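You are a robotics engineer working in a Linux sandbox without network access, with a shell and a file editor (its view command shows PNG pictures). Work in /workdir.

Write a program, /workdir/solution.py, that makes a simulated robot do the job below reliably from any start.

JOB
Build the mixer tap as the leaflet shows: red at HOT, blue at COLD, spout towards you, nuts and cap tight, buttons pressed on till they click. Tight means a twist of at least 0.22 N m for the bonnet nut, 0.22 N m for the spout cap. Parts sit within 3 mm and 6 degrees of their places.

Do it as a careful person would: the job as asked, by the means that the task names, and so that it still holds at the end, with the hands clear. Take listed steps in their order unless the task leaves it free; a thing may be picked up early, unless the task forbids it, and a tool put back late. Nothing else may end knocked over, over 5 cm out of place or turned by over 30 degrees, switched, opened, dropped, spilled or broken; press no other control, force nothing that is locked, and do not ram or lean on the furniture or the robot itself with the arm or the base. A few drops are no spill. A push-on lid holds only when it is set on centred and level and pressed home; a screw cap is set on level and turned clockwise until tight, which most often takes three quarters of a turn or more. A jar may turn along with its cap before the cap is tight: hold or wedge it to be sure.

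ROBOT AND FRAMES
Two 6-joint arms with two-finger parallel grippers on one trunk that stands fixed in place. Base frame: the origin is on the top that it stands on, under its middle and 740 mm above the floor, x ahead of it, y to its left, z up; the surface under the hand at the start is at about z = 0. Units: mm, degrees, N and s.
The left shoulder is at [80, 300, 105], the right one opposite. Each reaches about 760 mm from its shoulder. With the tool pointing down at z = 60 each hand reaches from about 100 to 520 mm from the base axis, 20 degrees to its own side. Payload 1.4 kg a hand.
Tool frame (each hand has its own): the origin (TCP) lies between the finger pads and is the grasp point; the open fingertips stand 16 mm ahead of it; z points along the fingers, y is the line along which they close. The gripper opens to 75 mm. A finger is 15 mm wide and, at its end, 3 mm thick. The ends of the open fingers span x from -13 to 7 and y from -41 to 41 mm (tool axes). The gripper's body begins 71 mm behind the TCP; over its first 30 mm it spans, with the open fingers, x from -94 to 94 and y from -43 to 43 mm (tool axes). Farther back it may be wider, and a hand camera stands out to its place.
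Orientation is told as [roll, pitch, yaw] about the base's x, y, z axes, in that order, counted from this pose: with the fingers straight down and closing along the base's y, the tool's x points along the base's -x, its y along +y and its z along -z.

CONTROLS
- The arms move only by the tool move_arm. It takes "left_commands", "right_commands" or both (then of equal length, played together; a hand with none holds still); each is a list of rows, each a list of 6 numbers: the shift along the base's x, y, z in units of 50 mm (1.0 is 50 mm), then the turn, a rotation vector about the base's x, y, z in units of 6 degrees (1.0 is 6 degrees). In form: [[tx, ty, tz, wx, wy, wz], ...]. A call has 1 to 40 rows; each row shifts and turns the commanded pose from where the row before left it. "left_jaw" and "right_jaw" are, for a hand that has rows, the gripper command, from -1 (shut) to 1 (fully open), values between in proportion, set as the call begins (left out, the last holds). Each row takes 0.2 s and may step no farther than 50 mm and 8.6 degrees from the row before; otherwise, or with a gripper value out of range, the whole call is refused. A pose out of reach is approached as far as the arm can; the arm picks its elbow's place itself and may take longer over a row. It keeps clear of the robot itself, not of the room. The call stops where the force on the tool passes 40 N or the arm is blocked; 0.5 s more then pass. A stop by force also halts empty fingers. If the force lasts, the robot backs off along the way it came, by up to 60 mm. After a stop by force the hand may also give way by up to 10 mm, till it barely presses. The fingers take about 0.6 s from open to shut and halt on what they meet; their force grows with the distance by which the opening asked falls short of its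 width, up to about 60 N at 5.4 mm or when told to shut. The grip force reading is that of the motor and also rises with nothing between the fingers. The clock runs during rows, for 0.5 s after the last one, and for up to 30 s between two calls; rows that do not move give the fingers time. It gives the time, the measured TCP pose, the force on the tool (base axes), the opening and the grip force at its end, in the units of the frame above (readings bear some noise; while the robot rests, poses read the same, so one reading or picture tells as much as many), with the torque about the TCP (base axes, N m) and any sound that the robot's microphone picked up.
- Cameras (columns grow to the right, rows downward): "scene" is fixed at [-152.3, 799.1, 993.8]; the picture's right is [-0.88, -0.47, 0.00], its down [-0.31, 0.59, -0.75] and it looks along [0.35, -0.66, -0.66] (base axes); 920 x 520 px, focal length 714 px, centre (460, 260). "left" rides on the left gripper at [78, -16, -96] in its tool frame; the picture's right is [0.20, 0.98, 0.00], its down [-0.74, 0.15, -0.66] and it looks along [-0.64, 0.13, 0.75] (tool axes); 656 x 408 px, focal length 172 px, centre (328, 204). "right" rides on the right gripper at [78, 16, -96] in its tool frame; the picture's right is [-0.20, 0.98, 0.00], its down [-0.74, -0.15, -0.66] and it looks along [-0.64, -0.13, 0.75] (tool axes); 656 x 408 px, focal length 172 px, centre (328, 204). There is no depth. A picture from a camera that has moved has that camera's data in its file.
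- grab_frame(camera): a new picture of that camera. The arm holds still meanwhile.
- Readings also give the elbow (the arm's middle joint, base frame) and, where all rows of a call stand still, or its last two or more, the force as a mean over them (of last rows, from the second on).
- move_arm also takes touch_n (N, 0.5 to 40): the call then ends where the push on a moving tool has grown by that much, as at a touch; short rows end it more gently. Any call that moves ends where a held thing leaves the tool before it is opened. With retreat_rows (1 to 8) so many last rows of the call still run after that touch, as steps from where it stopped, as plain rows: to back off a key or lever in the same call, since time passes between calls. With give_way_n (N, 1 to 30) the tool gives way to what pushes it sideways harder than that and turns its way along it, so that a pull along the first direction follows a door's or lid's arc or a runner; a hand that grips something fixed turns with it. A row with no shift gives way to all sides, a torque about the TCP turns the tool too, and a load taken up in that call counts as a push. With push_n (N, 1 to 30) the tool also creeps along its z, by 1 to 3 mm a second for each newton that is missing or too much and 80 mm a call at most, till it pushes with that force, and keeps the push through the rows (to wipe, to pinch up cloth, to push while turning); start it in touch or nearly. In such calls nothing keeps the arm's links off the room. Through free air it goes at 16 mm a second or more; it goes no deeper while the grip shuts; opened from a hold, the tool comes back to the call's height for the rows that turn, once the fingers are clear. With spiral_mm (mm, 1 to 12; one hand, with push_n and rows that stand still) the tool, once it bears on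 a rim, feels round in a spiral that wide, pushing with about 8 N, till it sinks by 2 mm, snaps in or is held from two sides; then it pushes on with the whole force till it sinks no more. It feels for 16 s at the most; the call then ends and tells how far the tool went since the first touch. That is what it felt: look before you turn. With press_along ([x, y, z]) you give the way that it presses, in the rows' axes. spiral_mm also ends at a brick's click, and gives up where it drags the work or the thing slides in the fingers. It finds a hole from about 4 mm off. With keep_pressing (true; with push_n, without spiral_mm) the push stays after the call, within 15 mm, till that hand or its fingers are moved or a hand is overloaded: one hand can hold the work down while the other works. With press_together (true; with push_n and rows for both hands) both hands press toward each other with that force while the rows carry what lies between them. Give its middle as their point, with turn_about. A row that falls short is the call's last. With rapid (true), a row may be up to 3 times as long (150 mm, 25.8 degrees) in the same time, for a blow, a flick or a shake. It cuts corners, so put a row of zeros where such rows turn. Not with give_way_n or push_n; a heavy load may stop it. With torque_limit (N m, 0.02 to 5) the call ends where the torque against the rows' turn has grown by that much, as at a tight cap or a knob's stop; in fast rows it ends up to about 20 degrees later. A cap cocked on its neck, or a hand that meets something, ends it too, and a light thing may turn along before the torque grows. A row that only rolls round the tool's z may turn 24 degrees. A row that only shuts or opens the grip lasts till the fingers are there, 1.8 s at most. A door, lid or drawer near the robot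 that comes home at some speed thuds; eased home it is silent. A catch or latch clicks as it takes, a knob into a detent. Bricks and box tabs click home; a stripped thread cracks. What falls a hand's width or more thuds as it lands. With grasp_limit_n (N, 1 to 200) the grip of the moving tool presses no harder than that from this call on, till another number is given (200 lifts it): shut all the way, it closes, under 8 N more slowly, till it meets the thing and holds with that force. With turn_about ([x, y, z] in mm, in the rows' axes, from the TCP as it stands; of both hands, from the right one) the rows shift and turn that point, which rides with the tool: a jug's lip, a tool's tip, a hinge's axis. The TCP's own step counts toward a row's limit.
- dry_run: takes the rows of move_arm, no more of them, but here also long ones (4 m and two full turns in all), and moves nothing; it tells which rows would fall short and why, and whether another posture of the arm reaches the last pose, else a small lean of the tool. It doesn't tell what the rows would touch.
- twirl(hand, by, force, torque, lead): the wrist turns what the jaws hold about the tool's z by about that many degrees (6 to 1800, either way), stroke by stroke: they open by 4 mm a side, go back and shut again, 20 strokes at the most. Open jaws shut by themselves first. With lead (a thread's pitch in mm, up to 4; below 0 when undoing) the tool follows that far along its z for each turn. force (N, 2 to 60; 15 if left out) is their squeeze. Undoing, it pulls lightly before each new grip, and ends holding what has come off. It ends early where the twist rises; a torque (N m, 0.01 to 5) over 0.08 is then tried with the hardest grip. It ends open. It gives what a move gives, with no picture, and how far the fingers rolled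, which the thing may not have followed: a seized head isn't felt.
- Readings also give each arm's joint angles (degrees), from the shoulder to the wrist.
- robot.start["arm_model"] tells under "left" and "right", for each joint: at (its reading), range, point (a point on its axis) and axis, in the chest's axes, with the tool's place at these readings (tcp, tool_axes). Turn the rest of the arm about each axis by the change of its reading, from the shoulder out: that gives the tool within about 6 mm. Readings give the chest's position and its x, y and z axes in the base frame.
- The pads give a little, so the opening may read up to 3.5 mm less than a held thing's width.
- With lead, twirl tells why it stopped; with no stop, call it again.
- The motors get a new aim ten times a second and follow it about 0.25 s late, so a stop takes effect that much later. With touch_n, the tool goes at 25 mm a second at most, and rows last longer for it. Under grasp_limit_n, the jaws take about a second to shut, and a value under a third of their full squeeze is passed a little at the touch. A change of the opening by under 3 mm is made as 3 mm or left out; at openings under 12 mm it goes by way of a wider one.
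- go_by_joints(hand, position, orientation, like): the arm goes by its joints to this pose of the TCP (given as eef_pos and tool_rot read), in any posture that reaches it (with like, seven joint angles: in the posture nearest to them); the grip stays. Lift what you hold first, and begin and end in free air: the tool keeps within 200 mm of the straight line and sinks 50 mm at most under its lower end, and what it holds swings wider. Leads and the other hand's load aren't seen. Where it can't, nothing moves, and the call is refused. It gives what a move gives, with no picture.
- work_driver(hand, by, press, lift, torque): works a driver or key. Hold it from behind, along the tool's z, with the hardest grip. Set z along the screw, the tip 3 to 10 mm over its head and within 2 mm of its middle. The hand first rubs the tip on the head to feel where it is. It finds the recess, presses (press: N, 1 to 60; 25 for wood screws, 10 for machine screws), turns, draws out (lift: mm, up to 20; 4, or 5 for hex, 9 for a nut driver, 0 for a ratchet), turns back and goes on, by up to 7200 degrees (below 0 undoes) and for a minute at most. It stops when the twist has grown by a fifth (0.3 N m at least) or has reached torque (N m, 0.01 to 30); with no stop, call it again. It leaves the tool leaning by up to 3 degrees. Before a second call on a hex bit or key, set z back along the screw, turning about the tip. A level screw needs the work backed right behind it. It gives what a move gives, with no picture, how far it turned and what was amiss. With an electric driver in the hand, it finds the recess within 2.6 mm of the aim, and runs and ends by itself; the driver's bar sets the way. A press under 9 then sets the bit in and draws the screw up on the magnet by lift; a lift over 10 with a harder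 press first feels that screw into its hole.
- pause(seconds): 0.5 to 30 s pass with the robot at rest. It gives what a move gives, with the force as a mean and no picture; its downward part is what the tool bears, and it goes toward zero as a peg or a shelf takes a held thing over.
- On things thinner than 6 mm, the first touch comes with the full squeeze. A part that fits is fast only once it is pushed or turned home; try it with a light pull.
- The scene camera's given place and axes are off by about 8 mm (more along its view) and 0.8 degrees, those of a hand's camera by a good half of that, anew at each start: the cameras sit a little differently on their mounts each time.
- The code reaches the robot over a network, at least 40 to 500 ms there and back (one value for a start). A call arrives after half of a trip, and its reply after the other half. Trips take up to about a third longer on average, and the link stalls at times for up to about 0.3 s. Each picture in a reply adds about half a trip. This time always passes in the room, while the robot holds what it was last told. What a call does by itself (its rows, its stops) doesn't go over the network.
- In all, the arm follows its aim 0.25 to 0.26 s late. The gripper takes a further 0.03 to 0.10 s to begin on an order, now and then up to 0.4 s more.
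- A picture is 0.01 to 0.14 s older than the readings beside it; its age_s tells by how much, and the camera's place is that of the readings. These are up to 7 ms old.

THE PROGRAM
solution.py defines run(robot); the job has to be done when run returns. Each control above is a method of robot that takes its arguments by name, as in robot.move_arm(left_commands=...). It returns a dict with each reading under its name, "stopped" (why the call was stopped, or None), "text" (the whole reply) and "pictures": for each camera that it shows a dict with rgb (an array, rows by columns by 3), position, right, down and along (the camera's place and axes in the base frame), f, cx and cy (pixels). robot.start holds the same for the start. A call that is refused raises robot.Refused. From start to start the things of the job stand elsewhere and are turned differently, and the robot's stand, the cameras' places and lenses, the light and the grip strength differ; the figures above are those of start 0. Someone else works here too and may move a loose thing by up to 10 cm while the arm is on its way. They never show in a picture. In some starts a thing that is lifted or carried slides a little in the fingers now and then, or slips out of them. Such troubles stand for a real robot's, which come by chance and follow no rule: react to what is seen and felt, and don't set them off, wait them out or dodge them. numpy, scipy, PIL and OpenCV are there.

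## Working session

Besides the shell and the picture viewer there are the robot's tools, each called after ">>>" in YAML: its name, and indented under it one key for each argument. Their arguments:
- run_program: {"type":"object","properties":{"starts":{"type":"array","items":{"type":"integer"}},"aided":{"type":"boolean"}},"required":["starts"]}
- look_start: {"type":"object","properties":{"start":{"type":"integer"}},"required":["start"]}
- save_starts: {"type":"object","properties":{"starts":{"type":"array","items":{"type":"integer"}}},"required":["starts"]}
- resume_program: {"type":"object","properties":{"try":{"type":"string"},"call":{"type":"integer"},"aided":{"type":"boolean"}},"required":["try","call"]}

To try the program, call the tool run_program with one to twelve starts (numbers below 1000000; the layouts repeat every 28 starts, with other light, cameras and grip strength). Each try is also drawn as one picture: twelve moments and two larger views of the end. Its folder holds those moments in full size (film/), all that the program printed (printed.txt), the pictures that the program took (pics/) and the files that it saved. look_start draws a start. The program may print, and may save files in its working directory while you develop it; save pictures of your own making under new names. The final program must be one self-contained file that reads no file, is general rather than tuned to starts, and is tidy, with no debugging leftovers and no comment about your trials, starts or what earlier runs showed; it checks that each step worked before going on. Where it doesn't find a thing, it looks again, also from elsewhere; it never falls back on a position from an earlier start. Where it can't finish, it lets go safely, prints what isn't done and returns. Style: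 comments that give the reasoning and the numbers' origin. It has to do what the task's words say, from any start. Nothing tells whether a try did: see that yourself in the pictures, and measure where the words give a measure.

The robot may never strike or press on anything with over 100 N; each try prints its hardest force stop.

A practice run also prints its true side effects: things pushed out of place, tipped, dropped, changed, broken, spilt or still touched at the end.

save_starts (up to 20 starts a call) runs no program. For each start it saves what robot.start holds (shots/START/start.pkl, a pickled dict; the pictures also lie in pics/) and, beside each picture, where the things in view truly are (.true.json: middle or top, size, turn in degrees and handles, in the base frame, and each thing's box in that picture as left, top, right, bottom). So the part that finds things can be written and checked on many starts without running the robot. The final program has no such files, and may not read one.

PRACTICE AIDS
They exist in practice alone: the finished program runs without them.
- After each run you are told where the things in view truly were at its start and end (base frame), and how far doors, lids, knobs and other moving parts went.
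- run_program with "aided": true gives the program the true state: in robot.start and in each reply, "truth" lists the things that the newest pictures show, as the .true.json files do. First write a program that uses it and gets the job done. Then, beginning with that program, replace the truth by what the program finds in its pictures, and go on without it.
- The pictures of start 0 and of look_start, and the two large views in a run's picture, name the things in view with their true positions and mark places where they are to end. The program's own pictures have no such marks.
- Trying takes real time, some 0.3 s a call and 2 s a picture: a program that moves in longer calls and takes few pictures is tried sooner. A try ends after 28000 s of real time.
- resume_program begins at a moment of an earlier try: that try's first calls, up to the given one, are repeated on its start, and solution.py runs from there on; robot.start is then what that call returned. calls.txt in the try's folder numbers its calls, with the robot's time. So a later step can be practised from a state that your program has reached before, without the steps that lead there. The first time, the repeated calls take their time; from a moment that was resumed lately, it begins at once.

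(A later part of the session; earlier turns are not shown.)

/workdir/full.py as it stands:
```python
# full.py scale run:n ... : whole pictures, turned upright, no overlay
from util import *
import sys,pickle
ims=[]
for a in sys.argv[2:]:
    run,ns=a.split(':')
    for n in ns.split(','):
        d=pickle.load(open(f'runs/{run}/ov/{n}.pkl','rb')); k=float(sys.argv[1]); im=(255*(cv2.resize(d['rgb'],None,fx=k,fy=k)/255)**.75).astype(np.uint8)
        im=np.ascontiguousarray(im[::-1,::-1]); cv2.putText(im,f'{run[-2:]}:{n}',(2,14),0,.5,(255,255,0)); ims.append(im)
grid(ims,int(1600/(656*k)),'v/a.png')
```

>>> run_program:
  starts: [112,115,116,118,119,121,123,124,125,126,138]

```text
start 112: the program ran to its end; ended at 2618 s after 1227 calls; force stops 0; side effects: none; picture: runs/019_start112/film.png
truly, at the start (base frame, mm): base plate middle [346.0, 127.0, 17.0], turned 0.0 degrees; deck cover middle [319.0, 34.0, 8.0], turned -2.0 degrees; valve seat middle [247.0, -67.0, 5.0], turned -112.0 degrees; hot cartridge middle [177.0, 208.0, 39.0], turned -77.0 degrees; bell cover middle [436.0, -212.0, 17.0], turned -94.0 degrees; tap knob middle [406.0, 213.0, 12.0], turned -86.0 degrees; bearing ring middle [179.0, -267.0, 4.0], turned -93.0 degrees; valve seat middle [207.0, -111.0, 5.0], turned -82.0 degrees; cold cartridge middle [275.0, 231.0, 39.0], turned -77.0 degrees; bell cover middle [428.0, -311.0, 17.0], turned -74.0 degrees; tap knob middle [492.0, 201.0, 12.0], turned -78.0 degrees; bearing ring middle [243.0, -336.0, 4.0], turned -85.0 degrees; diverter middle [226.0, 219.0, 21.0], turned -77.0 degrees; spout middle [482.0, -395.0, 40.0], turned -89.0 degrees; bonnet nut middle [426.0, -40.0, 7.0], turned -89.0 degrees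; hot button middle [175.0, -201.0, 6.0], turned -121.0 degrees
truly, at the end (base frame, mm): base plate middle [323.0, -189.0, 33.0], turned 90.0 degrees; deck cover middle [323.0, -191.0, 43.0], turned 90.0 degrees; hot cartridge middle [323.0, -90.0, 81.0], turned -107.0 degrees; bell cover middle [323.0, -90.0, 68.0], turned -74.0 degrees; tap knob middle [323.0, -90.0, 96.0], turned -94.0 degrees; bearing ring middle [179.0, -267.0, 4.0], turned -93.0 degrees; cold cartridge middle [323.0, -290.0, 81.0], turned -176.0 degrees; bell cover middle [323.0, -290.0, 68.0], turned -134.0 degrees; tap knob middle [322.0, -290.0, 96.0], turned 165.0 degrees; bearing ring middle [243.0, -336.0, 4.0], turned -85.0 degrees; diverter middle [227.0, 220.0, 21.0], turned -77.0 degrees; spout middle [482.0, -395.0, 40.0], turned -89.0 degrees; hot button middle [250.0, -4.0, 6.0], turned 178.0 degrees; cold button middle [251.0, -198.0, 6.0], turned -80.0 degrees; spout cap middle [234.0, -436.0, 11.0], turned -79.0 degrees; buffer middle [278.0, 310.0, 21.0], turned 0.0 degrees
Trouble: the valve seat slipped out of the fingers.
Trouble: the bonnet nut is not where it was.
Trouble: the tap knob slipped out of the fingers.
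Trouble: the hot button is not where it was.
Trouble: the hot button slipped out of the fingers.
Trouble: the hot button is not where it was.
Trouble: the hand finds no way to mount the hot button.
Trouble: the fingers did not close on the hot button.
Trouble: the hand finds no way to mount the hot button.
Trouble: the fingers did not close on the hot button.
Trouble: the fingers did not close on the hot button.
Trouble: the hand finds no way to mount the hot button.
Trouble: the hand finds no way to mount the hot button.
Giving up: the hot button could not be mounted.
Not done: hot button, cold button, diverter, bearing ring, spout, bearing ring, spout cap.

start 115: the program ran to its end; ended at 1596 s after 895 calls; force stops 0; side effects: none; picture: runs/019_start115/film.png
truly, at the start (base frame, mm): base plate middle [339.0, 107.0, 17.0], turned 0.0 degrees; deck cover middle [282.0, 23.0, 8.0], turned 5.0 degrees; valve seat middle [175.0, -45.0, 5.0], turned -88.0 degrees; hot cartridge middle [213.0, 229.0, 39.0], turned -96.0 degrees; bell cover middle [423.0, -228.0, 17.0], turned -88.0 degrees; tap knob middle [378.0, 180.0, 12.0], turned -93.0 degrees; bearing ring middle [158.0, -227.0, 4.0], turned -98.0 degrees; valve seat middle [247.0, -109.0, 5.0], turned -89.0 degrees; cold cartridge middle [312.0, 219.0, 39.0], turned -96.0 degrees; bell cover middle [417.0, -300.0, 17.0], turned -84.0 degrees; tap knob middle [595.0, 165.0, 12.0], turned -65.0 degrees; bearing ring middle [224.0, -315.0, 4.0], turned -117.0 degrees; diverter middle [262.0, 224.0, 21.0], turned -96.0 degrees; spout middle [387.0, -383.0, 40.0], turned -92.0 degrees; bonnet nut middle [453.0, -65.0, 7.0], turned -113.0 degrees; hot button middle [208.0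, -130.0, 6.0], turned -65.0 degrees
truly, at the end (base frame, mm): base plate middle [323.0, -190.0, 33.0], turned 90.0 degrees; deck cover middle [323.0, -190.0, 43.0], turned 90.0 degrees; bell cover middle [322.0, -90.0, 68.0], turned -24.0 degrees; tap knob middle [324.0, -90.0, 96.0], turned -103.0 degrees; bearing ring middle [322.0, -190.0, 55.0], turned -58.0 degrees; bell cover middle [322.0, -291.0, 68.0], turned -119.0 degrees; tap knob middle [323.0, -290.0, 96.0], turned -169.0 degrees; bearing ring middle [324.0, -191.0, 95.0], turned -5.0 degrees; diverter middle [323.0, -190.0, 95.0], turned -102.0 degrees; spout middle [251.0, -191.0, 91.0], turned -90.0 degrees; hot button middle [323.0, -90.0, 114.0], turned -94.0 degrees; cold button middle [323.0, -290.0, 114.0], turned 168.0 degrees; spout cap middle [323.0, -190.0, 110.0], turned -155.0 degrees; buffer middle [278.0, 310.0, 21.0], turned 0.0 degrees; wooden stand middle [390.0, -384.0, 17.0], turned -92.0 degrees; fridge door middle [328.0, 560.0, 46.0], turned -90.0 degrees
Trouble: the spout cap is not where it was.
The tap is built.

start 116: the program ran to its end; ended at 1445 s after 682 calls; force stops 0; side effects: none; picture: runs/019_start116/film.png
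truly, at the start (base frame, mm): base plate middle [328.0, 118.0, 17.0], turned 4.0 degrees; deck cover middle [311.0, 33.0, 8.0], turned 1.0 degrees; valve seat middle [160.0, -112.0, 5.0], turned -71.0 degrees; hot cartridge middle [229.0, 225.0, 39.0], turned -100.0 degrees; bell cover middle [415.0, -225.0, 17.0], turned -91.0 degrees; tap knob middle [390.0, 227.0, 12.0], turned -85.0 degrees; bearing ring middle [193.0, -267.0, 4.0], turned -62.0 degrees; valve seat middle [232.0, -55.0, 5.0], turned -115.0 degrees; cold cartridge middle [328.0, 208.0, 39.0], turned -100.0 degrees; bell cover middle [423.0, -330.0, 17.0], turned -69.0 degrees; tap knob middle [575.0, 160.0, 12.0], turned -80.0 degrees; diverter middle [279.0, 216.0, 21.0], turned -100.0 degrees; spout middle [380.0, -438.0, 40.0], turned -89.0 degrees; bonnet nut middle [413.0, -71.0, 7.0], turned -91.0 degrees; hot button middle [185.0, -161.0, 6.0], turned -108.0 degrees; bonnet nut middle [424.0, -136.0, 7.0], turned -63.0 degrees
truly, at the end (base frame, mm): base plate middle [323.0, -190.0, 33.0], turned 90.0 degrees; deck cover middle [323.0, -190.0, 43.0], turned 90.0 degrees; hot cartridge middle [323.0, -90.0, 81.0], turned -155.0 degrees; bell cover middle [323.0, -91.0, 68.0], turned -117.0 degrees; tap knob middle [323.0, -90.0, 96.0], turned -173.0 degrees; bearing ring middle [193.0, -267.0, 4.0], turned -62.0 degrees; cold cartridge middle [323.0, -290.0, 81.0], turned 141.0 degrees; bell cover middle [323.0, -290.0, 68.0], turned -78.0 degrees; tap knob middle [575.0, 160.0, 12.0], turned -80.0 degrees; bearing ring middle [244.0, -356.0, 4.0], turned -76.0 degrees; diverter middle [278.0, 211.0, 21.0], turned -88.0 degrees; spout middle [380.0, -438.0, 40.0], turned -89.0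 degrees; hot button middle [185.0, -161.0, 6.0], turned -108.0 degrees; cold button middle [230.0, -168.0, 6.0], turned -117.0 degrees; spout cap middle [153.0, -404.0, 11.0], turned -81.0 degrees; buffer middle [278.0, 310.0, 21.0], turned 0.0 degrees
ing out a viewpoint: the left hand cannot reach [264. 218. 148.].
Leaving out a viewpoint: the left hand cannot reach [264. 218. 148.].
Leaving out a viewpoint: the left hand cannot reach [264. 218. 148.].
Leaving out a viewpoint: the left hand cannot reach [264. 218. 148.].
Leaving out a viewpoint: the left hand cannot reach [264. 218. 148.].
Leaving out a viewpoint: the left hand cannot reach [264. 218. 148.].
Leaving out a viewpoint: the left hand cannot reach [264. 218. 148.].
Leaving out a viewpoint: the left hand cannot reach [264. 218. 148.].
Leaving out a viewpoint: the left hand cannot reach [264. 218. 148.].
Leaving out a viewpoint: the left hand cannot reach [264. 218. 148.].
Leaving out a viewpoint: the left hand cannot reach [264. 218. 148.].
Leaving out a viewpoint: the left hand cannot reach [264. 218. 148.].
Leaving out a viewpoint: the left hand cannot reach [264. 218. 148.].
Leaving out a viewpoint: the left hand cannot reach [264. 218. 148.].
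Leaving out a viewpoint: the left hand cannot reach [264. 218. 148.].
Leaving out a viewpoint: the left hand cannot reach [264. 218. 148.].
Leaving out a viewpoint: the left hand cannot reach [264. 218. 148.].
Leaving out a viewpoint: the left hand cannot reach [264. 218. 148.].
Leaving out a viewpoint: the left hand cannot reach [264. 218. 148.].
Leaving out a viewpoint: the left hand cannot reach [264. 218. 148.].
Leaving out a viewpoint: the left hand cannot reach [264. 218. 148.].
Leaving out a viewpoint: the left hand cannot reach [264. 218. 148.].
Leaving out a viewpoint: the left hand cannot reach [264. 218. 148.].
Leaving out a viewpoint: the left hand cannot reach [264. 218. 148.].
Leaving out a viewpoint: the left hand cannot reach [264. 218. 148.].
Leaving out a viewpoint: the left hand cannot reach [264. 218. 148.].
Leaving out a viewpoint: the left hand cannot reach [264. 218. 148.].
Leaving out a viewpoint: the left hand cannot reach [264. 218. 148.].
Leaving out a viewpoint: the left hand cannot reach [264. 218. 148.].
Leaving out a viewpoint: the left hand cannot reach [264. 218. 148.].
Leaving out a viewpoint: the left hand cannot reach [264. 218. 148.].
Leaving out a viewpoint: the left hand cannot reach [264. 218. 148.].
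Leaving out a viewpoint: the left hand cannot reach [264. 218. 148.].
Trouble: the cold button is not where it was.
Giving up: the tap knob is nowhere to be seen.
Not done: tap knob, hot button, cold button, diverter, bearing ring, spout, bearing ring, spout cap.

start 118: the program ran to its end; ended at 1988 s after 1040 calls; force stops 0; side effects: none; picture: runs/019_start118/film.png
truly, at the start (base frame, mm): base plate middle [360.0, 115.0, 17.0], turned 1.0 degrees; deck cover middle [276.0, 27.0, 8.0], turned 1.0 degrees; valve seat middle [179.0, -47.0, 5.0], turned -126.0 degrees; hot cartridge middle [129.0, 222.0, 39.0], turned -109.0 degrees; bell cover middle [417.0, -222.0, 17.0], turned -80.0 degrees; tap knob middle [376.0, 222.0, 12.0], turned -69.0 degrees; bearing ring middle [160.0, -226.0, 4.0], turned -116.0 degrees; valve seat middle [196.0, -119.0, 5.0], turned -105.0 degrees; cold cartridge middle [224.0, 189.0, 39.0], turned -109.0 degrees; bell cover middle [435.0, -309.0, 17.0], turned -94.0 degrees; tap knob middle [598.0, 112.0, 12.0], turned -101.0 degrees; bearing ring middle [228.0, -347.0, 4.0], turned -89.0 degrees; diverter middle [176.0, 205.0, 21.0], turned -109.0 degrees; spout middle [389.0, -413.0, 40.0], turned -78.0 degrees; bonnet nut middle [438.0, -81.0, 7.0], turned -91.0 degrees; hot button middle [233.0, -110.0, 6.0], turned -96.0 degrees
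truly, at the end (base frame, mm): base plate middle [323.0, -190.0, 33.0], turned 90.0 degrees; deck cover middle [323.0, -190.0, 43.0], turned 90.0 degrees; bell cover middle [322.0, -90.0, 68.0], turned -61.0 degrees; tap knob middle [323.0, -290.0, 96.0], turned -135.0 degrees; bearing ring middle [323.0, -191.0, 55.0], turned -102.0 degrees; bell cover middle [322.0, -290.0, 68.0], turned -94.0 degrees; tap knob middle [323.0, -90.0, 96.0], turned -60.0 degrees; bearing ring middle [323.0, -190.0, 95.0], turned 163.0 degrees; diverter middle [323.0, -190.0, 95.0], turned -117.0 degrees; spout middle [251.0, -190.0, 91.0], turned -91.0 degrees; hot button middle [323.0, -90.0, 114.0], turned -141.0 degrees; cold button middle [323.0, -290.0, 114.0], turned -135.0 degrees; spout cap middle [323.0, -190.0, 110.0], turned -61.0 degrees; buffer middle [278.0, 310.0, 21.0], turned 0.0 degrees; fridge door middle [328.0, 560.0, 46.0], turned -90.0 degrees; wooden stand middle [393.0, -414.0, 17.0], turned -78.0 degrees
Trouble: the bearing ring is not where it was.
The tap is built.

start 119: the program ran to its end; ended at 1740 s after 902 calls; force stops 0; side effects: none; picture: runs/019_start119/film.png
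truly, at the start (base frame, mm): base plate middle [343.0, 113.0, 17.0], turned 0.0 degrees; deck cover middle [349.0, 25.0, 8.0], turned 2.0 degrees; valve seat middle [171.0, -114.0, 5.0], turned -74.0 degrees; hot cartridge middle [213.0, 233.0, 39.0], turned -119.0 degrees; bell cover middle [456.0, -241.0, 17.0], turned -87.0 degrees; tap knob middle [401.0, 204.0, 12.0], turned -107.0 degrees; bearing ring middle [201.0, -262.0, 4.0], turned -90.0 degrees; valve seat middle [230.0, -82.0, 5.0], turned -101.0 degrees; cold cartridge middle [300.0, 185.0, 39.0], turned -119.0 degrees; bell cover middle [417.0, -328.0, 17.0], turned -94.0 degrees; tap knob middle [484.0, 189.0, 12.0], turned -87.0 degrees; bearing ring middle [240.0, -376.0, 4.0], turned -76.0 degrees; diverter middle [257.0, 209.0, 21.0], turned -119.0 degrees; spout middle [381.0, -422.0, 40.0], turned -101.0 degrees; bonnet nut middle [430.0, -67.0, 7.0], turned -85.0 degrees; hot button middle [190.0, -167.0, 6.0], turned -91.0 degrees
truly, at the end (base frame, mm): base plate middle [323.0, -190.0, 33.0], turned 90.0 degrees; deck cover middle [322.0, -190.0, 43.0], turned 90.0 degrees; bell cover middle [323.0, -90.0, 68.0], turned -157.0 degrees; tap knob middle [322.0, -90.0, 96.0], turned -93.0 degrees; bearing ring middle [323.0, -190.0, 55.0], turned -120.0 degrees; bell cover middle [323.0, -289.0, 68.0], turned -108.0 degrees; tap knob middle [323.0, -290.0, 96.0], turned -119.0 degrees; bearing ring middle [324.0, -190.0, 95.0], turned -39.0 degrees; diverter middle [323.0, -190.0, 95.0], turned -130.0 degrees; spout middle [251.0, -189.0, 91.0], turned -91.0 degrees; hot button middle [323.0, -90.0, 114.0], turned -96.0 degrees; cold button middle [323.0, -290.0, 114.0], turned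 -178.0 degrees; spout cap middle [323.0, -190.0, 110.0], turned -6.0 degrees; buffer middle [278.0, 310.0, 21.0], turned 0.0 degrees; wooden stand middle [384.0, -423.0, 17.0], turned -101.0 degrees; fridge door middle [328.0, 560.0, 46.0], turned -90.0 degrees
The tap is built.

start 121: the program ran to its end; ended at 1865 s after 990 calls; force stops 0; side effects: none; picture: runs/019_start121/film.png
truly, at the start (base frame, mm): base plate middle [307.0, 112.0, 17.0], turned 6.0 degrees; deck cover middle [361.0, 12.0, 8.0], turned 1.0 degrees; valve seat middle [132.0, -101.0, 5.0], turned -56.0 degrees; hot cartridge middle [195.0, 208.0, 39.0], turned -85.0 degrees; bell cover middle [413.0, -236.0, 17.0], turned -96.0 degrees; tap knob middle [369.0, 221.0, 12.0], turned -88.0 degrees; bearing ring middle [165.0, -214.0, 4.0], turned -104.0 degrees; valve seat middle [230.0, -73.0, 5.0], turned -55.0 degrees; cold cartridge middle [295.0, 218.0, 39.0], turned -85.0 degrees; bell cover middle [461.0, -316.0, 17.0], turned -80.0 degrees; tap knob middle [509.0, 162.0, 12.0], turned -70.0 degrees; diverter middle [245.0, 213.0, 21.0], turned -85.0 degrees; spout middle [435.0, -410.0, 40.0], turned -101.0 degrees; bonnet nut middle [410.0, -60.0, 7.0], turned -95.0 degrees; hot button middle [208.0, -149.0, 6.0], turned -79.0 degrees; bonnet nut middle [447.0, -127.0, 7.0], turned -90.0 degrees
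truly, at the end (base frame, mm): base plate middle [323.0, -190.0, 33.0], turned 90.0 degrees; deck cover middle [323.0, -191.0, 43.0], turned 90.0 degrees; bell cover middle [323.0, -90.0, 68.0], turned -6.0 degrees; tap knob middle [323.0, -290.0, 96.0], turned -83.0 degrees; bearing ring middle [323.0, -190.0, 55.0], turned -99.0 degrees; bell cover middle [323.0, -290.0, 68.0], turned -156.0 degrees; tap knob middle [323.0, -90.0, 96.0], turned -159.0 degrees; bearing ring middle [324.0, -190.0, 95.0], turned -21.0 degrees; diverter middle [323.0, -190.0, 95.0], turned -99.0 degrees; spout middle [251.0, -189.0, 91.0], turned -91.0 degrees; hot button middle [323.0, -90.0, 114.0], turned -109.0 degrees; cold button middle [323.0, -290.0, 114.0], turned 176.0 degrees; spout cap middle [323.0, -190.0, 110.0], turned -127.0 degrees; buffer middle [278.0, 310.0, 21.0], turned 0.0 degrees; fridge door middle [328.0, 560.0, 46.0], turned -90.0 degrees; drilled block middle [247.0, 214.0, 8.0], turned -84.0 degrees
Trouble: the bonnet nut slipped out of the fingers.
Trouble: the bonnet nut slipped out of the fingers.
Trouble: the bell cover slipped out of the fingers.
Trouble: the bell cover is not where it was.
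The tap is built.

start 123: the program ran to its end; ended at 1633 s after 910 calls; force stops 0; side effects: none; picture: runs/019_start123/film.png
truly, at the start (base frame, mm): base plate middle [343.0, 113.0, 17.0], turned 0.0 degrees; deck cover middle [296.0, 31.0, 8.0], turned -1.0 degrees; valve seat middle [180.0, -110.0, 5.0], turned -114.0 degrees; hot cartridge middle [155.0, 186.0, 39.0], turned -90.0 degrees; bell cover middle [465.0, -224.0, 17.0], turned -90.0 degrees; tap knob middle [334.0, 227.0, 12.0], turned -94.0 degrees; bearing ring middle [176.0, -228.0, 4.0], turned -108.0 degrees; valve seat middle [222.0, -58.0, 5.0], turned -65.0 degrees; cold cartridge middle [255.0, 186.0, 39.0], turned -90.0 degrees; bell cover middle [415.0, -325.0, 17.0], turned -85.0 degrees; tap knob middle [590.0, 175.0, 12.0], turned -71.0 degrees; bearing ring middle [232.0, -390.0, 4.0], turned -118.0 degrees; diverter middle [205.0, 186.0, 21.0], turned -90.0 degrees; spout middle [389.0, -435.0, 40.0], turned -91.0 degrees; bonnet nut middle [469.0, -58.0, 7.0], turned -80.0 degrees; hot button middle [241.0, -108.0, 6.0], turned -101.0 degrees
truly, at the end (base frame, mm): base plate middle [323.0, -190.0, 33.0], turned 90.0 degrees; deck cover middle [322.0, -190.0, 43.0], turned 90.0 degrees; bell cover middle [322.0, -90.0, 68.0], turned -54.0 degrees; tap knob middle [323.0, -89.0, 96.0], turned -103.0 degrees; bearing ring middle [323.0, -190.0, 55.0], turned -93.0 degrees; bell cover middle [322.0, -290.0, 68.0], turned -100.0 degrees; tap knob middle [322.0, -290.0, 96.0], turned -137.0 degrees; bearing ring middle [324.0, -190.0, 95.0], turned -81.0 degrees; diverter middle [323.0, -191.0, 95.0], turned 137.0 degrees; spout middle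 [251.0, -188.0, 91.0], turned -92.0 degrees; hot button middle [323.0, -90.0, 114.0], turned -146.0 degrees; cold button middle [323.0, -290.0, 114.0], turned -156.0 degrees; spout cap middle [323.0, -190.0, 110.0], turned -75.0 degrees; buffer middle [278.0, 310.0, 21.0], turned 0.0 degrees; fridge door middle [328.0, 560.0, 46.0], turned -90.0 degrees; wooden stand middle [392.0, -436.0, 17.0], turned -91.0 degrees
Trouble: the bonnet nut slipped out of the fingers.
Trouble: the right hand was stopped on its way (stopped in row 4 (right hand): the arm was blocked; the commanded pose is now the measured one).
The tap is built.

start 124: the program ran to its end; ended at 1645 s after 857 calls; force stops 0; side effects: none; picture: runs/019_start124/film.png
truly, at the start (base frame, mm): base plate middle [343.0, 113.0, 17.0], turned 0.0 degrees; deck cover middle [338.0, 23.0, 8.0], turned 3.0 degrees; valve seat middle [187.0, -94.0, 5.0], turned -66.0 degrees; bell cover middle [424.0, -214.0, 17.0], turned -73.0 degrees; tap knob middle [376.0, 194.0, 12.0], turned -90.0 degrees; bearing ring middle [171.0, -269.0, 4.0], turned -100.0 degrees; valve seat middle [183.0, -178.0, 5.0], turned -85.0 degrees; cold cartridge middle [303.0, 201.0, 39.0], turned -79.0 degrees; bell cover middle [418.0, -312.0, 17.0], turned -95.0 degrees; tap knob middle [549.0, 163.0, 12.0], turned -86.0 degrees; bearing ring middle [205.0, -350.0, 4.0], turned -84.0 degrees; spout middle [468.0, -411.0, 40.0], turned -100.0 degrees; bonnet nut middle [435.0, -58.0, 7.0], turned -100.0 degrees; hot button middle [233.0, -90.0, 6.0], turned -97.0 degrees; bonnet nut middle [415.0, -137.0, 7.0], turned -94.0 degrees; cold button middle [245.0, -267.0, 6.0], turned -75.0 degrees
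truly, at the end (base frame, mm): base plate middle [323.0, -190.0, 33.0], turned 90.0 degrees; deck cover middle [323.0, -190.0, 43.0], turned 90.0 degrees; bell cover middle [323.0, -90.0, 68.0], turned -104.0 degrees; tap knob middle [323.0, -91.0, 96.0], turned -68.0 degrees; bearing ring middle [323.0, -190.0, 55.0], turned -62.0 degrees; bell cover middle [322.0, -290.0, 68.0], turned -145.0 degrees; tap knob middle [323.0, -290.0, 96.0], turned 162.0 degrees; bearing ring middle [324.0, -191.0, 95.0], turned -33.0 degrees; diverter middle [323.0, -190.0, 95.0], turned -84.0 degrees; spout middle [251.0, -188.0, 91.0], turned -92.0 degrees; hot button middle [323.0, -90.0, 114.0], turned -143.0 degrees; cold button middle [323.0, -290.0, 114.0], turned -166.0 degrees; spout cap middle [323.0, -190.0, 110.0], turned -144.0 degrees; buffer middle [278.0, 310.0, 21.0], turned 0.0 degrees; fridge door middle [328.0, 560.0, 46.0], turned -90.0 degrees; oil tin middle [398.0, 308.0, 11.0], turned -90.0 degrees
Trouble: the tap knob is not where it was.
The tap is built.

start 125: the program ran to its end; ended at 1745 s after 909 calls; force stops 0; side effects: none; picture: runs/019_start125/film.png
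truly, at the start (base frame, mm): base plate middle [343.0, 113.0, 17.0], turned 0.0 degrees; deck cover middle [322.0, 16.0, 8.0], turned -6.0 degrees; valve seat middle [161.0, -99.0, 5.0], turned -64.0 degrees; bell cover middle [431.0, -223.0, 17.0], turned -85.0 degrees; tap knob middle [390.0, 209.0, 12.0], turned -91.0 degrees; bearing ring middle [174.0, -204.0, 4.0], turned -63.0 degrees; valve seat middle [241.0, -66.0, 5.0], turned -105.0 degrees; cold cartridge middle [320.0, 200.0, 39.0], turned -82.0 degrees; bell cover middle [455.0, -306.0, 17.0], turned -91.0 degrees; tap knob middle [508.0, 223.0, 12.0], turned -56.0 degrees; bearing ring middle [237.0, -328.0, 4.0], turned -76.0 degrees; spout middle [409.0, -408.0, 40.0], turned -71.0 degrees; bonnet nut middle [445.0, -63.0, 7.0], turned -88.0 degrees; hot button middle [237.0, -159.0, 6.0], turned -74.0 degrees; bonnet nut middle [420.0, -154.0, 7.0], turned -90.0 degrees; cold button middle [251.0, -262.0, 6.0], turned -99.0 degrees
truly, at the end (base frame, mm): base plate middle [323.0, -189.0, 33.0], turned 90.0 degrees; deck cover middle [323.0, -191.0, 43.0], turned 90.0 degrees; bell cover middle [322.0, -90.0, 68.0], turned -65.0 degrees; tap knob middle [323.0, -90.0, 96.0], turned -140.0 degrees; bearing ring middle [323.0, -190.0, 55.0], turned -60.0 degrees; bell cover middle [322.0, -290.0, 68.0], turned -176.0 degrees; tap knob middle [323.0, -290.0, 96.0], turned 155.0 degrees; bearing ring middle [324.0, -190.0, 95.0], turned 12.0 degrees; diverter middle [323.0, -190.0, 95.0], turned 173.0 degrees; spout middle [251.0, -188.0, 91.0], turned -92.0 degrees; hot button middle [323.0, -90.0, 114.0], turned -168.0 degrees; cold button middle [323.0, -290.0, 114.0], turned 167.0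 degrees; spout cap middle [323.0, -190.0, 110.0], turned -171.0 degrees; buffer middle [278.0, 310.0, 21.0], turned 0.0 degrees; fridge door middle [328.0, 560.0, 46.0], turned -90.0 degrees; wooden stand middle [410.0, -409.0, 17.0], turned -72.0 degrees
The tap is built.

start 126: the program ran to its end; ended at 1581 s after 869 calls; force stops 0; side effects: none; picture: runs/019_start126/film.png
truly, at the start (base frame, mm): base plate middle [335.0, 116.0, 17.0], turned 0.0 degrees; deck cover middle [326.0, 15.0, 8.0], turned 3.0 degrees; valve seat middle [180.0, -74.0, 5.0], turned -113.0 degrees; hot cartridge middle [235.0, 206.0, 39.0], turned -100.0 degrees; bell cover middle [424.0, -235.0, 17.0], turned -79.0 degrees; tap knob middle [404.0, 229.0, 12.0], turned -80.0 degrees; bearing ring middle [166.0, -215.0, 4.0], turned -85.0 degrees; valve seat middle [219.0, -116.0, 5.0], turned -119.0 degrees; cold cartridge middle [333.0, 188.0, 39.0], turned -100.0 degrees; bell cover middle [418.0, -336.0, 17.0], turned -98.0 degrees; tap knob middle [527.0, 120.0, 12.0], turned -111.0 degrees; bearing ring middle [156.0, -300.0, 4.0], turned -69.0 degrees; diverter middle [284.0, 197.0, 21.0], turned -100.0 degrees; spout middle [383.0, -414.0, 40.0], turned -91.0 degrees; bonnet nut middle [422.0, -73.0, 7.0], turned -98.0 degrees; hot button middle [235.0, -69.0, 6.0], turned -111.0 degrees
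truly, at the end (base frame, mm): base plate middle [323.0, -190.0, 33.0], turned 90.0 degrees; deck cover middle [322.0, -191.0, 43.0], turned 90.0 degrees; bell cover middle [323.0, -90.0, 68.0], turned -46.0 degrees; tap knob middle [323.0, -290.0, 96.0], turned -129.0 degrees; bearing ring middle [323.0, -190.0, 55.0], turned -82.0 degrees; bell cover middle [322.0, -290.0, 68.0], turned -100.0 degrees; tap knob middle [322.0, -90.0, 96.0], turned -126.0 degrees; bearing ring middle [324.0, -190.0, 95.0], turned -23.0 degrees; diverter middle [323.0, -190.0, 95.0], turned 163.0 degrees; spout middle [251.0, -189.0, 91.0], turned -91.0 degrees; hot button middle [323.0, -90.0, 114.0], turned -156.0 degrees; cold button middle [323.0, -290.0, 114.0], turned -135.0 degrees; spout cap middle [323.0, -190.0, 110.0], turned -73.0 degrees; buffer middle [278.0, 310.0, 21.0], turned 0.0 degrees; wooden stand middle [386.0, -414.0, 17.0], turned -91.0 degrees; fridge door middle [328.0, 560.0, 46.0], turned -90.0 degrees
Trouble: the deck cover is not where it was.
The tap is built.

start 138: the program ran to its end; ended at 2202 s after 896 calls; force stops 0; side effects: none; picture: runs/019_start138/film.png
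truly, at the start (base frame, mm): base plate middle [343.0, 113.0, 17.0], turned 0.0 degrees; deck cover middle [332.0, 25.0, 8.0], turned 1.0 degrees; valve seat middle [162.0, -48.0, 5.0], turned -78.0 degrees; hot cartridge middle [213.0, 182.0, 39.0], turned -83.0 degrees; bell cover middle [443.0, -228.0, 17.0], turned -86.0 degrees; tap knob middle [389.0, 214.0, 12.0], turned -119.0 degrees; bearing ring middle [152.0, -185.0, 4.0], turned -61.0 degrees; valve seat middle [200.0, -120.0, 5.0], turned -63.0 degrees; cold cartridge middle [312.0, 194.0, 39.0], turned -83.0 degrees; bell cover middle [440.0, -327.0, 17.0], turned -84.0 degrees; bearing ring middle [230.0, -375.0, 4.0], turned -106.0 degrees; diverter middle [262.0, 188.0, 21.0], turned -83.0 degrees; spout middle [376.0, -433.0, 40.0], turned -90.0 degrees; bonnet nut middle [445.0, -50.0, 7.0], turned -82.0 degrees; hot button middle [227.0, -162.0, 6.0], turned -92.0 degrees; bonnet nut middle [423.0, -126.0, 7.0], turned -67.0 degrees
truly, at the end (base frame, mm): base plate middle [323.0, -190.0, 33.0], turned 90.0 degrees; deck cover middle [323.0, -191.0, 43.0], turned 90.0 degrees; hot cartridge middle [323.0, -90.0, 81.0], turned -144.0 degrees; bell cover middle [322.0, -90.0, 68.0], turned -64.0 degrees; tap knob middle [323.0, -90.0, 96.0], turned -169.0 degrees; bearing ring middle [152.0, -185.0, 4.0], turned -61.0 degrees; cold cartridge middle [323.0, -290.0, 81.0], turned -179.0 degrees; bell cover middle [323.0, -290.0, 68.0], turned -75.0 degrees; tap knob middle [602.0, 132.0, 12.0], turned -91.0 degrees; bearing ring middle [230.0, -375.0, 4.0], turned -106.0 degrees; diverter middle [264.0, 189.0, 21.0], turned -82.0 degrees; spout middle [376.0, -433.0, 40.0], turned -90.0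 degrees; hot button middle [212.0, -218.0, 6.0], turned -100.0 degrees; cold button middle [224.0, -295.0, 6.0], turned -92.0 degrees; spout cap middle [159.0, -294.0, 11.0], turned -67.0 degrees; buffer middle [278.0, 310.0, 21.0], turned 0.0 degrees
Trouble: the cold cartridge is not where it was.
Trouble: the cold cartridge is not where it was.
Trouble: the cold cartridge is not where it was.
Trouble: the cold cartridge is not where it was.
Trouble: the cold cartridge is not where it was.
Trouble: the cold cartridge is not where it was.
Trouble: the cold cartridge is not where it was.
Trouble: the cold cartridge is not where it was.
Trouble: the hot button is not where it was.
Trouble: neither hand can take the tap knob.
Trouble: neither hand can take the tap knob.
Trouble: neither hand can take the tap knob.
Trouble: neither hand can take the tap knob.
Trouble: neither hand can take the tap knob.
Trouble: neither hand can take the tap knob.
Trouble: neither hand can take the tap knob.
Trouble: neither hand can take the tap knob.
Trouble: neither hand can take the tap knob.
Trouble: neither hand can take the tap knob.
Giving up: the tap knob could not be mounted.
Not done: tap knob, hot button, cold button, diverter, bearing ring, spout, bearing ring, spout cap.
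```

```bash
cd /workdir; for r in 019_start*; do :; done; for r in runs/019_start*; do touch $r/new; done; R=019_start116; grep -E "CAND.*knob|SEEK|FALLEN|^==|PLAN" runs/$R/log.txt | cut -c1-200 | head -50; grep -n "!!" runs/$R/log.txt | cut -c1-150 | awk -F: '{c[$2$3]++; if(c[$2$3]<2) print}'
```

```text
  CAND ['tap knob'] 0 16 [(0.78, 0.55, [394.0, 222.0]), (0.53, 0.3, [564.0, 160.0]), (0.22, 0.38, [152.0, -404.0])]
  CAND ['tap knob'] 0 16 [(0.53, 0.3, [564.0, 160.0]), (0.22, 0.38, [152.0, -404.0]), (0.26, 0.11, [444.0, 411.0])]
  CAND ['tap knob'] 0 16 [(0.35, 0.4, [578.0, 153.0]), (0.5, 0.28, [564.0, 160.0]), (0.19, 0.25, [356.0, -474.0])]
== base plate 0.0 step 0 call 34 real 71s
  SEEK 1 tap knob [ 300. -100.    0.] 130 [17, 18, 19]
  FALLEN 3 0.3 [208.   13.9  27.9] axis [-0.12, 0.56, -0.82] hd -17 8s
  SEEK 2 tap knob [ 300. -100.    0.] 700 [17, 18, 19, 20, 21, 22, 23, 24, 25, 26, 27, 28, 29, 30, 31, 32, 33, 34, 35]
  FALLEN 19 0.56 [572.4 151.1   3.5] axis [0.04, 0.06, 1.0] hd 4 19s
  SEEK 3 tap knob [572.4 151.1   3.5] 50 [17, 18, 19, 20, 21, 22, 23, 24, 25, 26, 27, 28, 29, 30, 31, 32, 33, 34, 35, 36, 37, 38]
  FALLEN 22 0.41 [577.4 153.6  -1.9] axis [-0.07, -0.03, 1.0] hd 4 11s
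  PLAN right base plate [329.1 113.1  14. ] -> [ 323.3 -194.8   34.5] cost 39 tips [-0. -0. -3.] take -90 20 put 90 20.0 tilt 0 0.2s
== deck cover 0.0 step 1 call 112 real 259s
  PLAN right deck cover [312.9  28.2  -0.3] -> [ 323.3 -194.8   35.2] cost 19 tips [0. 0. 4.] take -90 0 put 90 0.0 tilt 0 0.1s
== valve seat 100.0 step 2 call 134 real 296s
  PLAN right valve seat [ 160.4 -115.2   -0. ] -> [323.9 -94.8  70.7] cost 7 tips [0.  0.  4.5] take 60 0 put 40 0.0 tilt 0 0.1s
== valve seat -100.0 step 3 call 152 real 321s
  PLAN right valve seat [232.7 -58.7   0.1] -> [ 322.7 -294.8   70.7] cost 8 tips [0.  0.  4.5] take 70 0 put 0 0.0 tilt 0 0.1s
  PLAN right valve seat [233.5 -57.9   0.1] -> [ 322.7 -294.8   70.7] cost 10 tips [0.  0.  4.5] take 95 0 put 340 0.0 tilt 0 0.1s
== hot cartridge 100.0 step 4 call 232 real 481s
  PLAN right hot cartridge [231.9 219.4   5.9] -> [323.9 -94.8  47.5] None 1.4s
  PLAN left hot cartridge [231.9 219.4   5.9] -> [240.   0.  -0.] cost 7 tips [ 0.  0. 34.] take 335 0 put 300 0.0 tilt 0 1.0s
  PLAN right hot cartridge [231.9 219.4   5.9] -> [240.   0.  -0.] cost 22 tips [ 0.  0. 34.] take 70 30 put 60 30.0 tilt 0 3.3s
  PLAN right hot cartridge [235.8  -4.7  -0. ] -> [323.9 -94.8  47.5] cost 7 tips [ 0.  0. 34.] take 95 0 put 40 0.0 tilt 0 0.0s
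== cold cartridge -100.0 step 5 call 275 real 558s
  PLAN right cold cartridge [329.9 201.9   5.6] -> [ 322.7 -294.8   47.5] None 1.3s
  PLAN left cold cartridge [329.9 201.9   5.6] -> [240.   0.  -0.] cost 7 tips [ 0.  0. 34.] take 340 0 put 300 0.0 tilt 0 0.0s
  PLAN right cold cartridge [329.9 201.9   5.6] -> [240.   0.  -0.] cost 25 tips [ 0.  0. 34.] take 60 35 put 60 35.0 tilt 0 3.7s
  SEEK 4 diverter [280.9 211.2   6.1] 130 [105, 106, 107]
  FALLEN 3 0.62 [283.5 211.   28.2] axis [-0.0, -0.08, -1.0] hd 15 4s
  SEEK 5 diverter [283.5 211.   28.2] 50 [105, 106, 107]
  FALLEN 3 0.62 [283.5 211.   28.2] axis [-0.0, -0.08, -1.0] hd -25 3s
  PLAN right cold cartridge [329.9 201.9   5.5] -> [ 322.7 -294.8   47.5] None 1.3s
  PLAN left cold cartridge [329.9 201.9   5.5] -> [240.   0.  -0.] cost 8 tips [ 0.  0. 34.] take 0 0 put 300 0.0 tilt 0 0.0s
  PLAN right cold cartridge [329.9 201.9   5.5] -> [240.   0.  -0.] cost 25 tips [ 0.  0. 34.] take 60 35 put 60 35.0 tilt 0 3.7s
  PLAN right cold cartridge [238.3  -0.3  -0. ] -> [ 322.7 -294.8   47.5] cost 7 tips [ 0.  0. 34.] take 120 0 put 0 0.0 tilt 0 0.0s
== bonnet nut 100.0 step 6 call 334 real 718s
  PLAN right bonnet nut [ 425.  -141.9    0.2] -> [323.9 -94.8  71.1] cost 8 tips [0.  0.  2.5] take 5 0 put 40 0.0 tilt 0 0.1s
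== bonnet nut -100.0 step 7 call 420 real 1061s
  PLAN right bonnet nut [414.3 -76.8   0.3] -> [ 322.7 -294.8   71.1] cost 8 tips [0.  0.  2.5] take 50 0 put 0 0.0 tilt 0 0.0s
== bell cover 100.0 step 8 call 506 real 1346s
  PLAN right bell cover [ 415.6 -230.4    0.3] -> [323.9 -94.8  51. ] cost 12 tips [0. 0. 8.] take 20 0 put 355 0.0 tilt 0 0.2s
== bell cover -100.0 step 9 call 535 real 1388s
  PLAN right bell cover [ 423.  -335.5    0.5] -> [ 322.7 -294.8   51. ] cost 10 tips [0. 0. 8.] take 10 0 put 0 0.0 tilt 0 0.3s
== tap knob 100.0 step 10 call 570 real 1434s
  PLAN right tap knob [393.1 222.5   0.5] -> [323.9 -94.8  84.3] None 3.1s
  PLAN left tap knob [393.1 222.5   0.5] -> [240.   0.  -0.] cost 12 tips [0. 0. 5.] take 350 5 put 310 5.0 tilt 0 0.6s
  PLAN right tap knob [393.1 222.5   0.5] -> [240.   0.  -0.] cost 36 tips [0. 0. 5.] take 40 45 put 60 45.0 tilt 0 7.0s
  SEEK 6 cold button [ 230.9 -172.6   -0.1] 130 [207, 208, 209]
  FALLEN 3 0.75 [ 228.4 -171.1   10.4] axis [0.42, -0.33, -0.84] hd -7 5s
  PLAN right tap knob [237.1  -2.4  -0. ] -> [323.9 -94.8  84.3] cost 9 tips [0. 0. 5.] take 100 0 put 10 0.0 tilt 0 0.1s
225:!! Trouble: the valve seat does not go down its post.
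307:!! Trouble: the diverter is not where it was.
316:!! Leaving out a viewpoint: the left hand cannot reach [264. 218. 148.].
705:!! Trouble: the cold button is not where it was.
813:!! Giving up: the tap knob is nowhere to be seen.
815:!! Not done: tap knob, hot button, cold button, diverter, bearing ring, spout, bearing ring, spout cap.
```

```bash
cd /workdir && R=019_start138; grep -E "CAND.*knob|SEEK|FALLEN|^==|PLAN|!!" runs/$R/log.txt | cut -c1-200 | head -90
```

```text
  CAND ['tap knob'] 0 16 [(0.56, 0.33, [400.0, 220.0]), (0.32, 0.39, [168.0, -290.0]), (0.27, 0.17, [596.0, 150.0])]
  CAND ['tap knob'] 0 16 [(0.32, 0.39, [168.0, -290.0]), (0.25, 0.25, [617.0, 140.0]), (0.27, 0.17, [596.0, 150.0])]
  CAND ['tap knob'] 0 16 [(0.23, 0.28, [615.0, 141.0]), (0.22, 0.11, [527.0, 420.0]), (0.27, 0.09, [471.0, 420.0])]
== base plate 0.0 step 0 call 34 real 68s
  SEEK 1 tap knob [ 300. -100.    0.] 130 [17, 18, 19]
  FALLEN 3 0.26 [450.6  17.6  13.2] axis [-0.71, -0.35, 0.61] hd 1 15s
  SEEK 2 tap knob [ 300. -100.    0.] 700 [17, 18, 19, 20, 21, 22, 23, 24, 25, 26, 27, 28, 29, 30, 31, 32, 33, 34, 35]
  FALLEN 19 0.41 [626.4 129.   11.2] axis [-0.37, 0.13, 0.92] hd 13 27s
  SEEK 3 tap knob [626.4 129.   11.2] 50 [17, 18, 19, 20, 21, 22, 23, 24, 25, 26, 27, 28, 29, 30, 31, 32, 33, 34, 35, 36, 37, 38]
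  FALLEN 22 0.38 [620.9 127.7  12.5] axis [-0.28, 0.17, 0.95] hd -5 8s
  PLAN right base plate [361.7 108.9  13.8] -> [ 335.  -191.1   34.5] cost 41 tips [-0. -0. -3.] take -90 25 put 90 25.0 tilt 0 0.5s
!! Trouble: the cold cartridge is not where it was.
  SEEK 4 cold cartridge [323.8 191.    5.9] 130 [40, 41, 42]
  FALLEN 3 0.71 [325.9 191.2   5.1] axis [-0.03, -0.02, 1.0] hd -10 7s
  PLAN right base plate [361.7 109.2  13.7] -> [ 335.  -191.1   34.5] cost 46 tips [-0. -0. -3.] take -90 25 put 90 25.0 tilt 0 0.2s
!! Trouble: the cold cartridge is not where it was.
  SEEK 5 cold cartridge [326.1 191.3   5.2] 130 [44, 45, 46]
  FALLEN 3 0.68 [326.4 191.2   5.2] axis [-0.01, -0.02, 1.0] hd 20 8s
  SEEK 6 cold cartridge [326.4 191.2   5.2] 50 [44, 45, 46, 47, 48, 49]
  FALLEN 6 0.73 [326.7 191.4   6. ] axis [-0.02, -0.01, 1.0] hd -10 9s
  PLAN right base plate [361.6 109.3  13.6] -> [ 335.  -191.1   34.5] cost 51 tips [-0. -0. -3.] take -90 25 put 90 25.0 tilt 0 0.3s
!! Trouble: the cold cartridge is not where it was.
  SEEK 7 cold cartridge [327.  191.1   5.4] 130 [51, 52, 53]
  FALLEN 3 0.67 [327.2 191.5   5.3] axis [-0.01, -0.02, 1.0] hd 20 8s
  SEEK 8 cold cartridge [327.2 191.5   5.3] 50 [51, 52, 53, 54, 55, 56]
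  FALLEN 6 0.71 [327.4 191.6   5.7] axis [-0.01, -0.02, 1.0] hd 4 10s
  PLAN right base plate [361.6 109.5  13.6] -> [ 335.  -191.1   34.5] cost 56 tips [-0. -0. -3.] take -90 25 put 90 25.0 tilt 0 0.2s
!! Trouble: the cold cartridge is not where it was.
  SEEK 9 cold cartridge [327.8 191.5   5.3] 130 [58, 59, 60]
  FALLEN 3 0.7 [328.  191.6   5.2] axis [-0.01, -0.02, 1.0] hd -30 5s
  SEEK 10 cold cartridge [328.  191.6   5.2] 50 [58, 59, 60, 61, 62, 63]
  FALLEN 6 0.7 [327.9 191.9   5.8] axis [-0.01, -0.02, 1.0] hd 24 6s
  PLAN right base plate [361.6 109.6  13.6] -> [ 335.  -191.1   34.5] cost 61 tips [-0. -0. -3.] take -90 25 put 90 25.0 tilt 0 0.2s
!! Trouble: the cold cartridge is not where it was.
  SEEK 11 cold cartridge [328.3 191.6   5.2] 130 [65, 66, 67]
  FALLEN 3 0.67 [328.3 191.8   4.9] axis [-0.01, -0.02, 1.0] hd 20 5s
  SEEK 12 cold cartridge [328.3 191.8   4.9] 50 [65, 66, 67, 68, 69, 70]
  FALLEN 6 0.7 [328.4 192.    5.7] axis [-0.01, -0.01, 1.0] hd -20 6s
  PLAN right base plate [361.6 109.7  13.6] -> [ 335.  -191.1   34.5] cost 66 tips [-0. -0. -3.] take -90 25 put 90 25.0 tilt 0 0.2s
!! Trouble: the cold cartridge is not where it was.
  SEEK 13 cold cartridge [328.7 191.7   5. ] 130 [72, 73, 74]
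  FALLEN 3 0.68 [328.6 191.4   5.3] axis [-0.01, -0.01, 1.0] hd -10 5s
  SEEK 14 cold cartridge [328.6 191.4   5.3] 50 [72, 73, 74, 75, 76, 77]
  FALLEN 6 0.72 [328.6 191.9   5.7] axis [-0.01, -0.01, 1.0] hd 4 6s
  PLAN right base plate [361.7 109.8  13.6] -> [ 335.  -191.1   34.5] cost 71 tips [-0. -0. -3.] take -90 25 put 90 25.0 tilt 0 0.2s
!! Trouble: the cold cartridge is not where it was.
  SEEK 15 cold cartridge [329.  191.5   5.2] 130 [79, 80, 81]
  FALLEN 3 0.68 [328.9 191.9   5.3] axis [-0.01, -0.02, 1.0] hd 16 5s
  SEEK 16 cold cartridge [328.9 191.9   5.3] 50 [79, 80, 81, 82, 83, 84]
  FALLEN 6 0.72 [329.1 191.9   5.6] axis [-0.01, -0.01, 1.0] hd -14 7s
  PLAN right base plate [361.7 109.8  13.7] -> [ 335.  -191.1   34.5] cost 76 tips [-0. -0. -3.] take -90 25 put 90 25.0 tilt 0 0.2s
!! Trouble: the cold cartridge is not where it was.
  SEEK 17 cold cartridge [329.5 191.6   5.4] 130 [86, 87, 88]
  FALLEN 3 0.69 [329.1 191.9   5.2] axis [-0.01, -0.01, 1.0] hd 0 5s
  SEEK 18 cold cartridge [329.1 191.9   5.2] 50 [86, 87, 88, 89, 90, 91]
  FALLEN 6 0.72 [329.2 192.2   5.8] axis [-0.01, -0.01, 1.0] hd 8 5s
  PLAN right base plate [361.8 109.9  13.7] -> [ 335.  -191.1   34.5] cost 81 tips [-0. -0. -3.] take -90 25 put 90 25.0 tilt 0 0.2s
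== deck cover 0.0 step 1 call 271 real 732s
  PLAN right deck cover [349.2  22.9  -0.1] -> [ 335.  -191.1   35.2] cost 19 tips [0. 0. 4.] take -90 0 put 90 0.0 tilt 0 0.1s
== valve seat 100.0 step 2 call 302 real 775s
  PLAN right valve seat [ 213.8 -118.    -0.1] -> [337.8 -91.1  70.7] cost 7 tips [0.  0.  4.5] take 45 0 put 40 0.0 tilt 0 0.1s
!! Trouble: the hot button is not where it was.
  SEEK 19 hot button [ 239.6 -160.6   -0.3] 130 [115, 116, 117]
  FALLEN 3 0.72 [ 222.6 -216.     9.4] axis [0.1, 0.13, -0.99] hd -32 5s
  PLAN right valve seat [ 213.8 -118.    -0.1] -> [337.8 -91.1  70.7] cost 8 tips [0.  0.  4.5] take 65 0 put 40 0.0 tilt 0 0.0s
== valve seat -100.0 step 3 call 331 real 854s
  PLAN right valve seat [178.1 -45.3   0.3] -> [ 332.2 -291.1   70.7] cost 7 tips [0.  0.  4.5] take 65 0 put 5 0.0 tilt 0 0.0s
== hot cartridge 100.0 step 4 call 347 real 944s
  PLAN right hot cartridge [229.1 180.3   6.3] -> [337.8 -91.1  47.5] None 1.4s
  PLAN left hot cartridge [229.1 180.3   6.3] -> [240.   0.  -0.] cost 7 tips [ 0.  0. 34.] take 325 0 put 300 0.0 tilt 0 0.1s
  PLAN right hot cartridge [229.1 180.3   6.3] -> [240.   0.  -0.] cost 20 tips [ 0.  0. 34.] take 70 25 put 60 25.0 tilt 0 2.6s
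  PLAN right hot cartridge [242.8   1.6  -0. ] -> [337.8 -91.1  47.5] cost 8 tips [ 0.  0. 34.] take 85 0 put 25 0.0 tilt 0 0.1s
== cold cartridge -100.0 step 5 call 395 real 1021s
  PLAN right cold cartridge [330.8 193.    5.5] -> [ 332.2 -291.1   47.5] None 1.4s
  PLAN left cold cartridge [330.8 193.    5.5] -> [240.   0.   0.] cost 8 tips [ 0.  0. 34.] take 315 0 put 275 0.0 tilt 0 0.0s
  PLAN right cold cartridge [330.8 193.    5.5] -> [240.   0.   0.] cost 25 tips [ 0.  0. 34.] take 35 35 put 35 35.0 tilt 0 3.7s
  PLAN right cold cartridge [242.6   2.5  -0.1] -> [ 332.2 -291.1   47.5] cost 7 tips [ 0.  0. 34.] take 75 0 put 5 0.0 tilt 0 0.0s
== bonnet nut 100.0 step 6 call 451 real 1137s
  PLAN right bonnet nut [ 437.5 -129.5    0.3] -> [337.8 -91.1  71.1] cost 10 tips [0.  0.  2.5] take 15 5 put 40 5.0 tilt 0 0.2s
== bonnet nut -100.0 step 7 call 537 real 1414s
  PLAN right bonnet nut [461.1 -54.5   0.5] -> [ 332.2 -291.1   71.1] cost 11 tips [0.  0.  2.5] take 110 0 put 5 0.0 tilt 0 0.4s
== bell cover 100.0 step 8 call 639 real 1646s
  PLAN right bell cover [ 455.  -232.4    0.2] -> [337.8 -91.1  51. ] cost 12 tips [0. 0. 8.] take 15 5 put 40 5.0 tilt 0 0.7s
== bell cover -100.0 step 9 call 662 real 1683s
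  PLAN right bell cover [ 448.4 -331.1    0.3] -> [ 332.2 -291.1   51. ] cost 9 tips [0. 0. 8.] take 355 0 put 5 0.0 tilt 0 0.0s
== tap knob 100.0 step 10 call 688 real 1722s
  PLAN right tap knob [409.4 211.5   1.1] -> [337.8 -91.1  84.3] None 2.1s
  PLAN left tap knob [409.4 211.5   1.1] -> [240.   0.  -0.] cost 8 tips [0. 0. 5.] take 345 0 put 315 0.0 tilt 0 0.1s
  PLAN right tap knob [409.4 211.5   1.1] -> [240.   0.  -0.] cost 46 tips [0. 0. 5.] take 85 45 put 60 45.0 tilt 0 3.6s
  PLAN right tap knob [241.8   2.    0. ] -> [337.8 -91.1  84.3] cost 10 tips [0. 0. 5.] take 90 5 put 40 5.0 tilt 0 0.2s
```

```bash
cd /workdir && python3 full.py 0.8 019_start116:11,12,36,37,38 019_start138:11,12,36,37; grep -E "LOOK (11|12|30|31|36|37|38) " runs/019_start116/log.txt runs/019_start138/log.txt | cut -c1-200;  grep -B1 -E "LOOK (11|36|37|38) " runs/019_start116/log.txt | grep "#" | cut -c1-120
```

```text
runs/019_start116/log.txt:  LOOK 11 build/survey 
runs/019_start116/log.txt:  LOOK 12 build/survey 
runs/019_start116/log.txt:  LOOK 30 <genexpr>/view_from base plate sup None at [  3.9 307.9  14. ] tilt [0. 0.] hd 93.4 sw -0.09 
runs/019_start116/log.txt:  LOOK 31 <genexpr>/view_from base plate sup 0.79 at [  3.9 307.9  14. ] tilt [0. 0.] hd 93.4 sw -0.11 
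runs/019_start116/log.txt:  LOOK 36 <genexpr>/view_from base plate sup 0.97 at [  3.9 307.9  14. ] tilt [0. 0.] hd 93.4 sw -0.04 {'cold cartridge': 0.35}
runs/019_start116/log.txt:  LOOK 37 <genexpr>/view_from base plate sup 0.95 at [  3.9 307.9  14. ] tilt [0. 0.] hd 93.4 sw -0.05 
runs/019_start116/log.txt:  LOOK 38 <genexpr>/view_from base plate sup 0.49 at [  3.9 308.   14. ] tilt [0. 0.] hd 93.4 sw -0.01 {'cold cartridge': 0.11, 'tap knob': 0.37}
runs/019_start138/log.txt:  LOOK 11 build/survey 
runs/019_start138/log.txt:  LOOK 12 build/survey 
runs/019_start138/log.txt:  LOOK 30 <genexpr>/view_from base plate sup 0.15 at [ 18.8 300.7  13.8] tilt [0. 0.] hd 90.3 sw 0.53 
runs/019_start138/log.txt:  LOOK 31 <genexpr>/view_from base plate sup 0.49 at [ 18.7 300.7  13.8] tilt [0. 0.] hd 90.2 sw 0.48 
runs/019_start138/log.txt:  LOOK 36 <genexpr>/view_from base plate sup 0.62 at [ 18.5 300.7  13.8] tilt [0. 0.] hd 90.2 sw 0.46 {'cold cartridge': 0.2}
runs/019_start138/log.txt:  LOOK 37 <genexpr>/view_from base plate sup 0.46 at [ 18.4 300.7  13.8] tilt [0. 0.] hd 90.1 sw 0.40 
runs/019_start138/log.txt:  LOOK 38 <genexpr>/view_from base plate sup 0.36 at [ 18.3 300.6  13.8] tilt [0. 0.] hd 90.1 sw 0.38 {'base plate': 0.36, 'cold cartridge': 0.3, 'tap knob': 0.32}
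  32 #23 l build/survey 9  tcp [213.1 399.2 121.2] F [-1.5  0.5 -0.8] w 75.0 g 0.0
  160 #82 l travel/travel 21 {'left_jaw': 1.0} tcp [176.4 367.2 105.2] F [-2.6  0.7 -0.7] w 75.0 g 0.0
  165 #84 l travel/travel 16 {'left_jaw': 1.0} tcp [177.4 368.7 102.7] F [ 2.4 -0.9  0.8] w 75.0 g 0.1
  169 #86 l travel/travel 16 {'left_jaw': 1.0} tcp [176.2 367.9 103. ] F [ 1.7 -1.4  2.1] w 75.0 g 0.0
```

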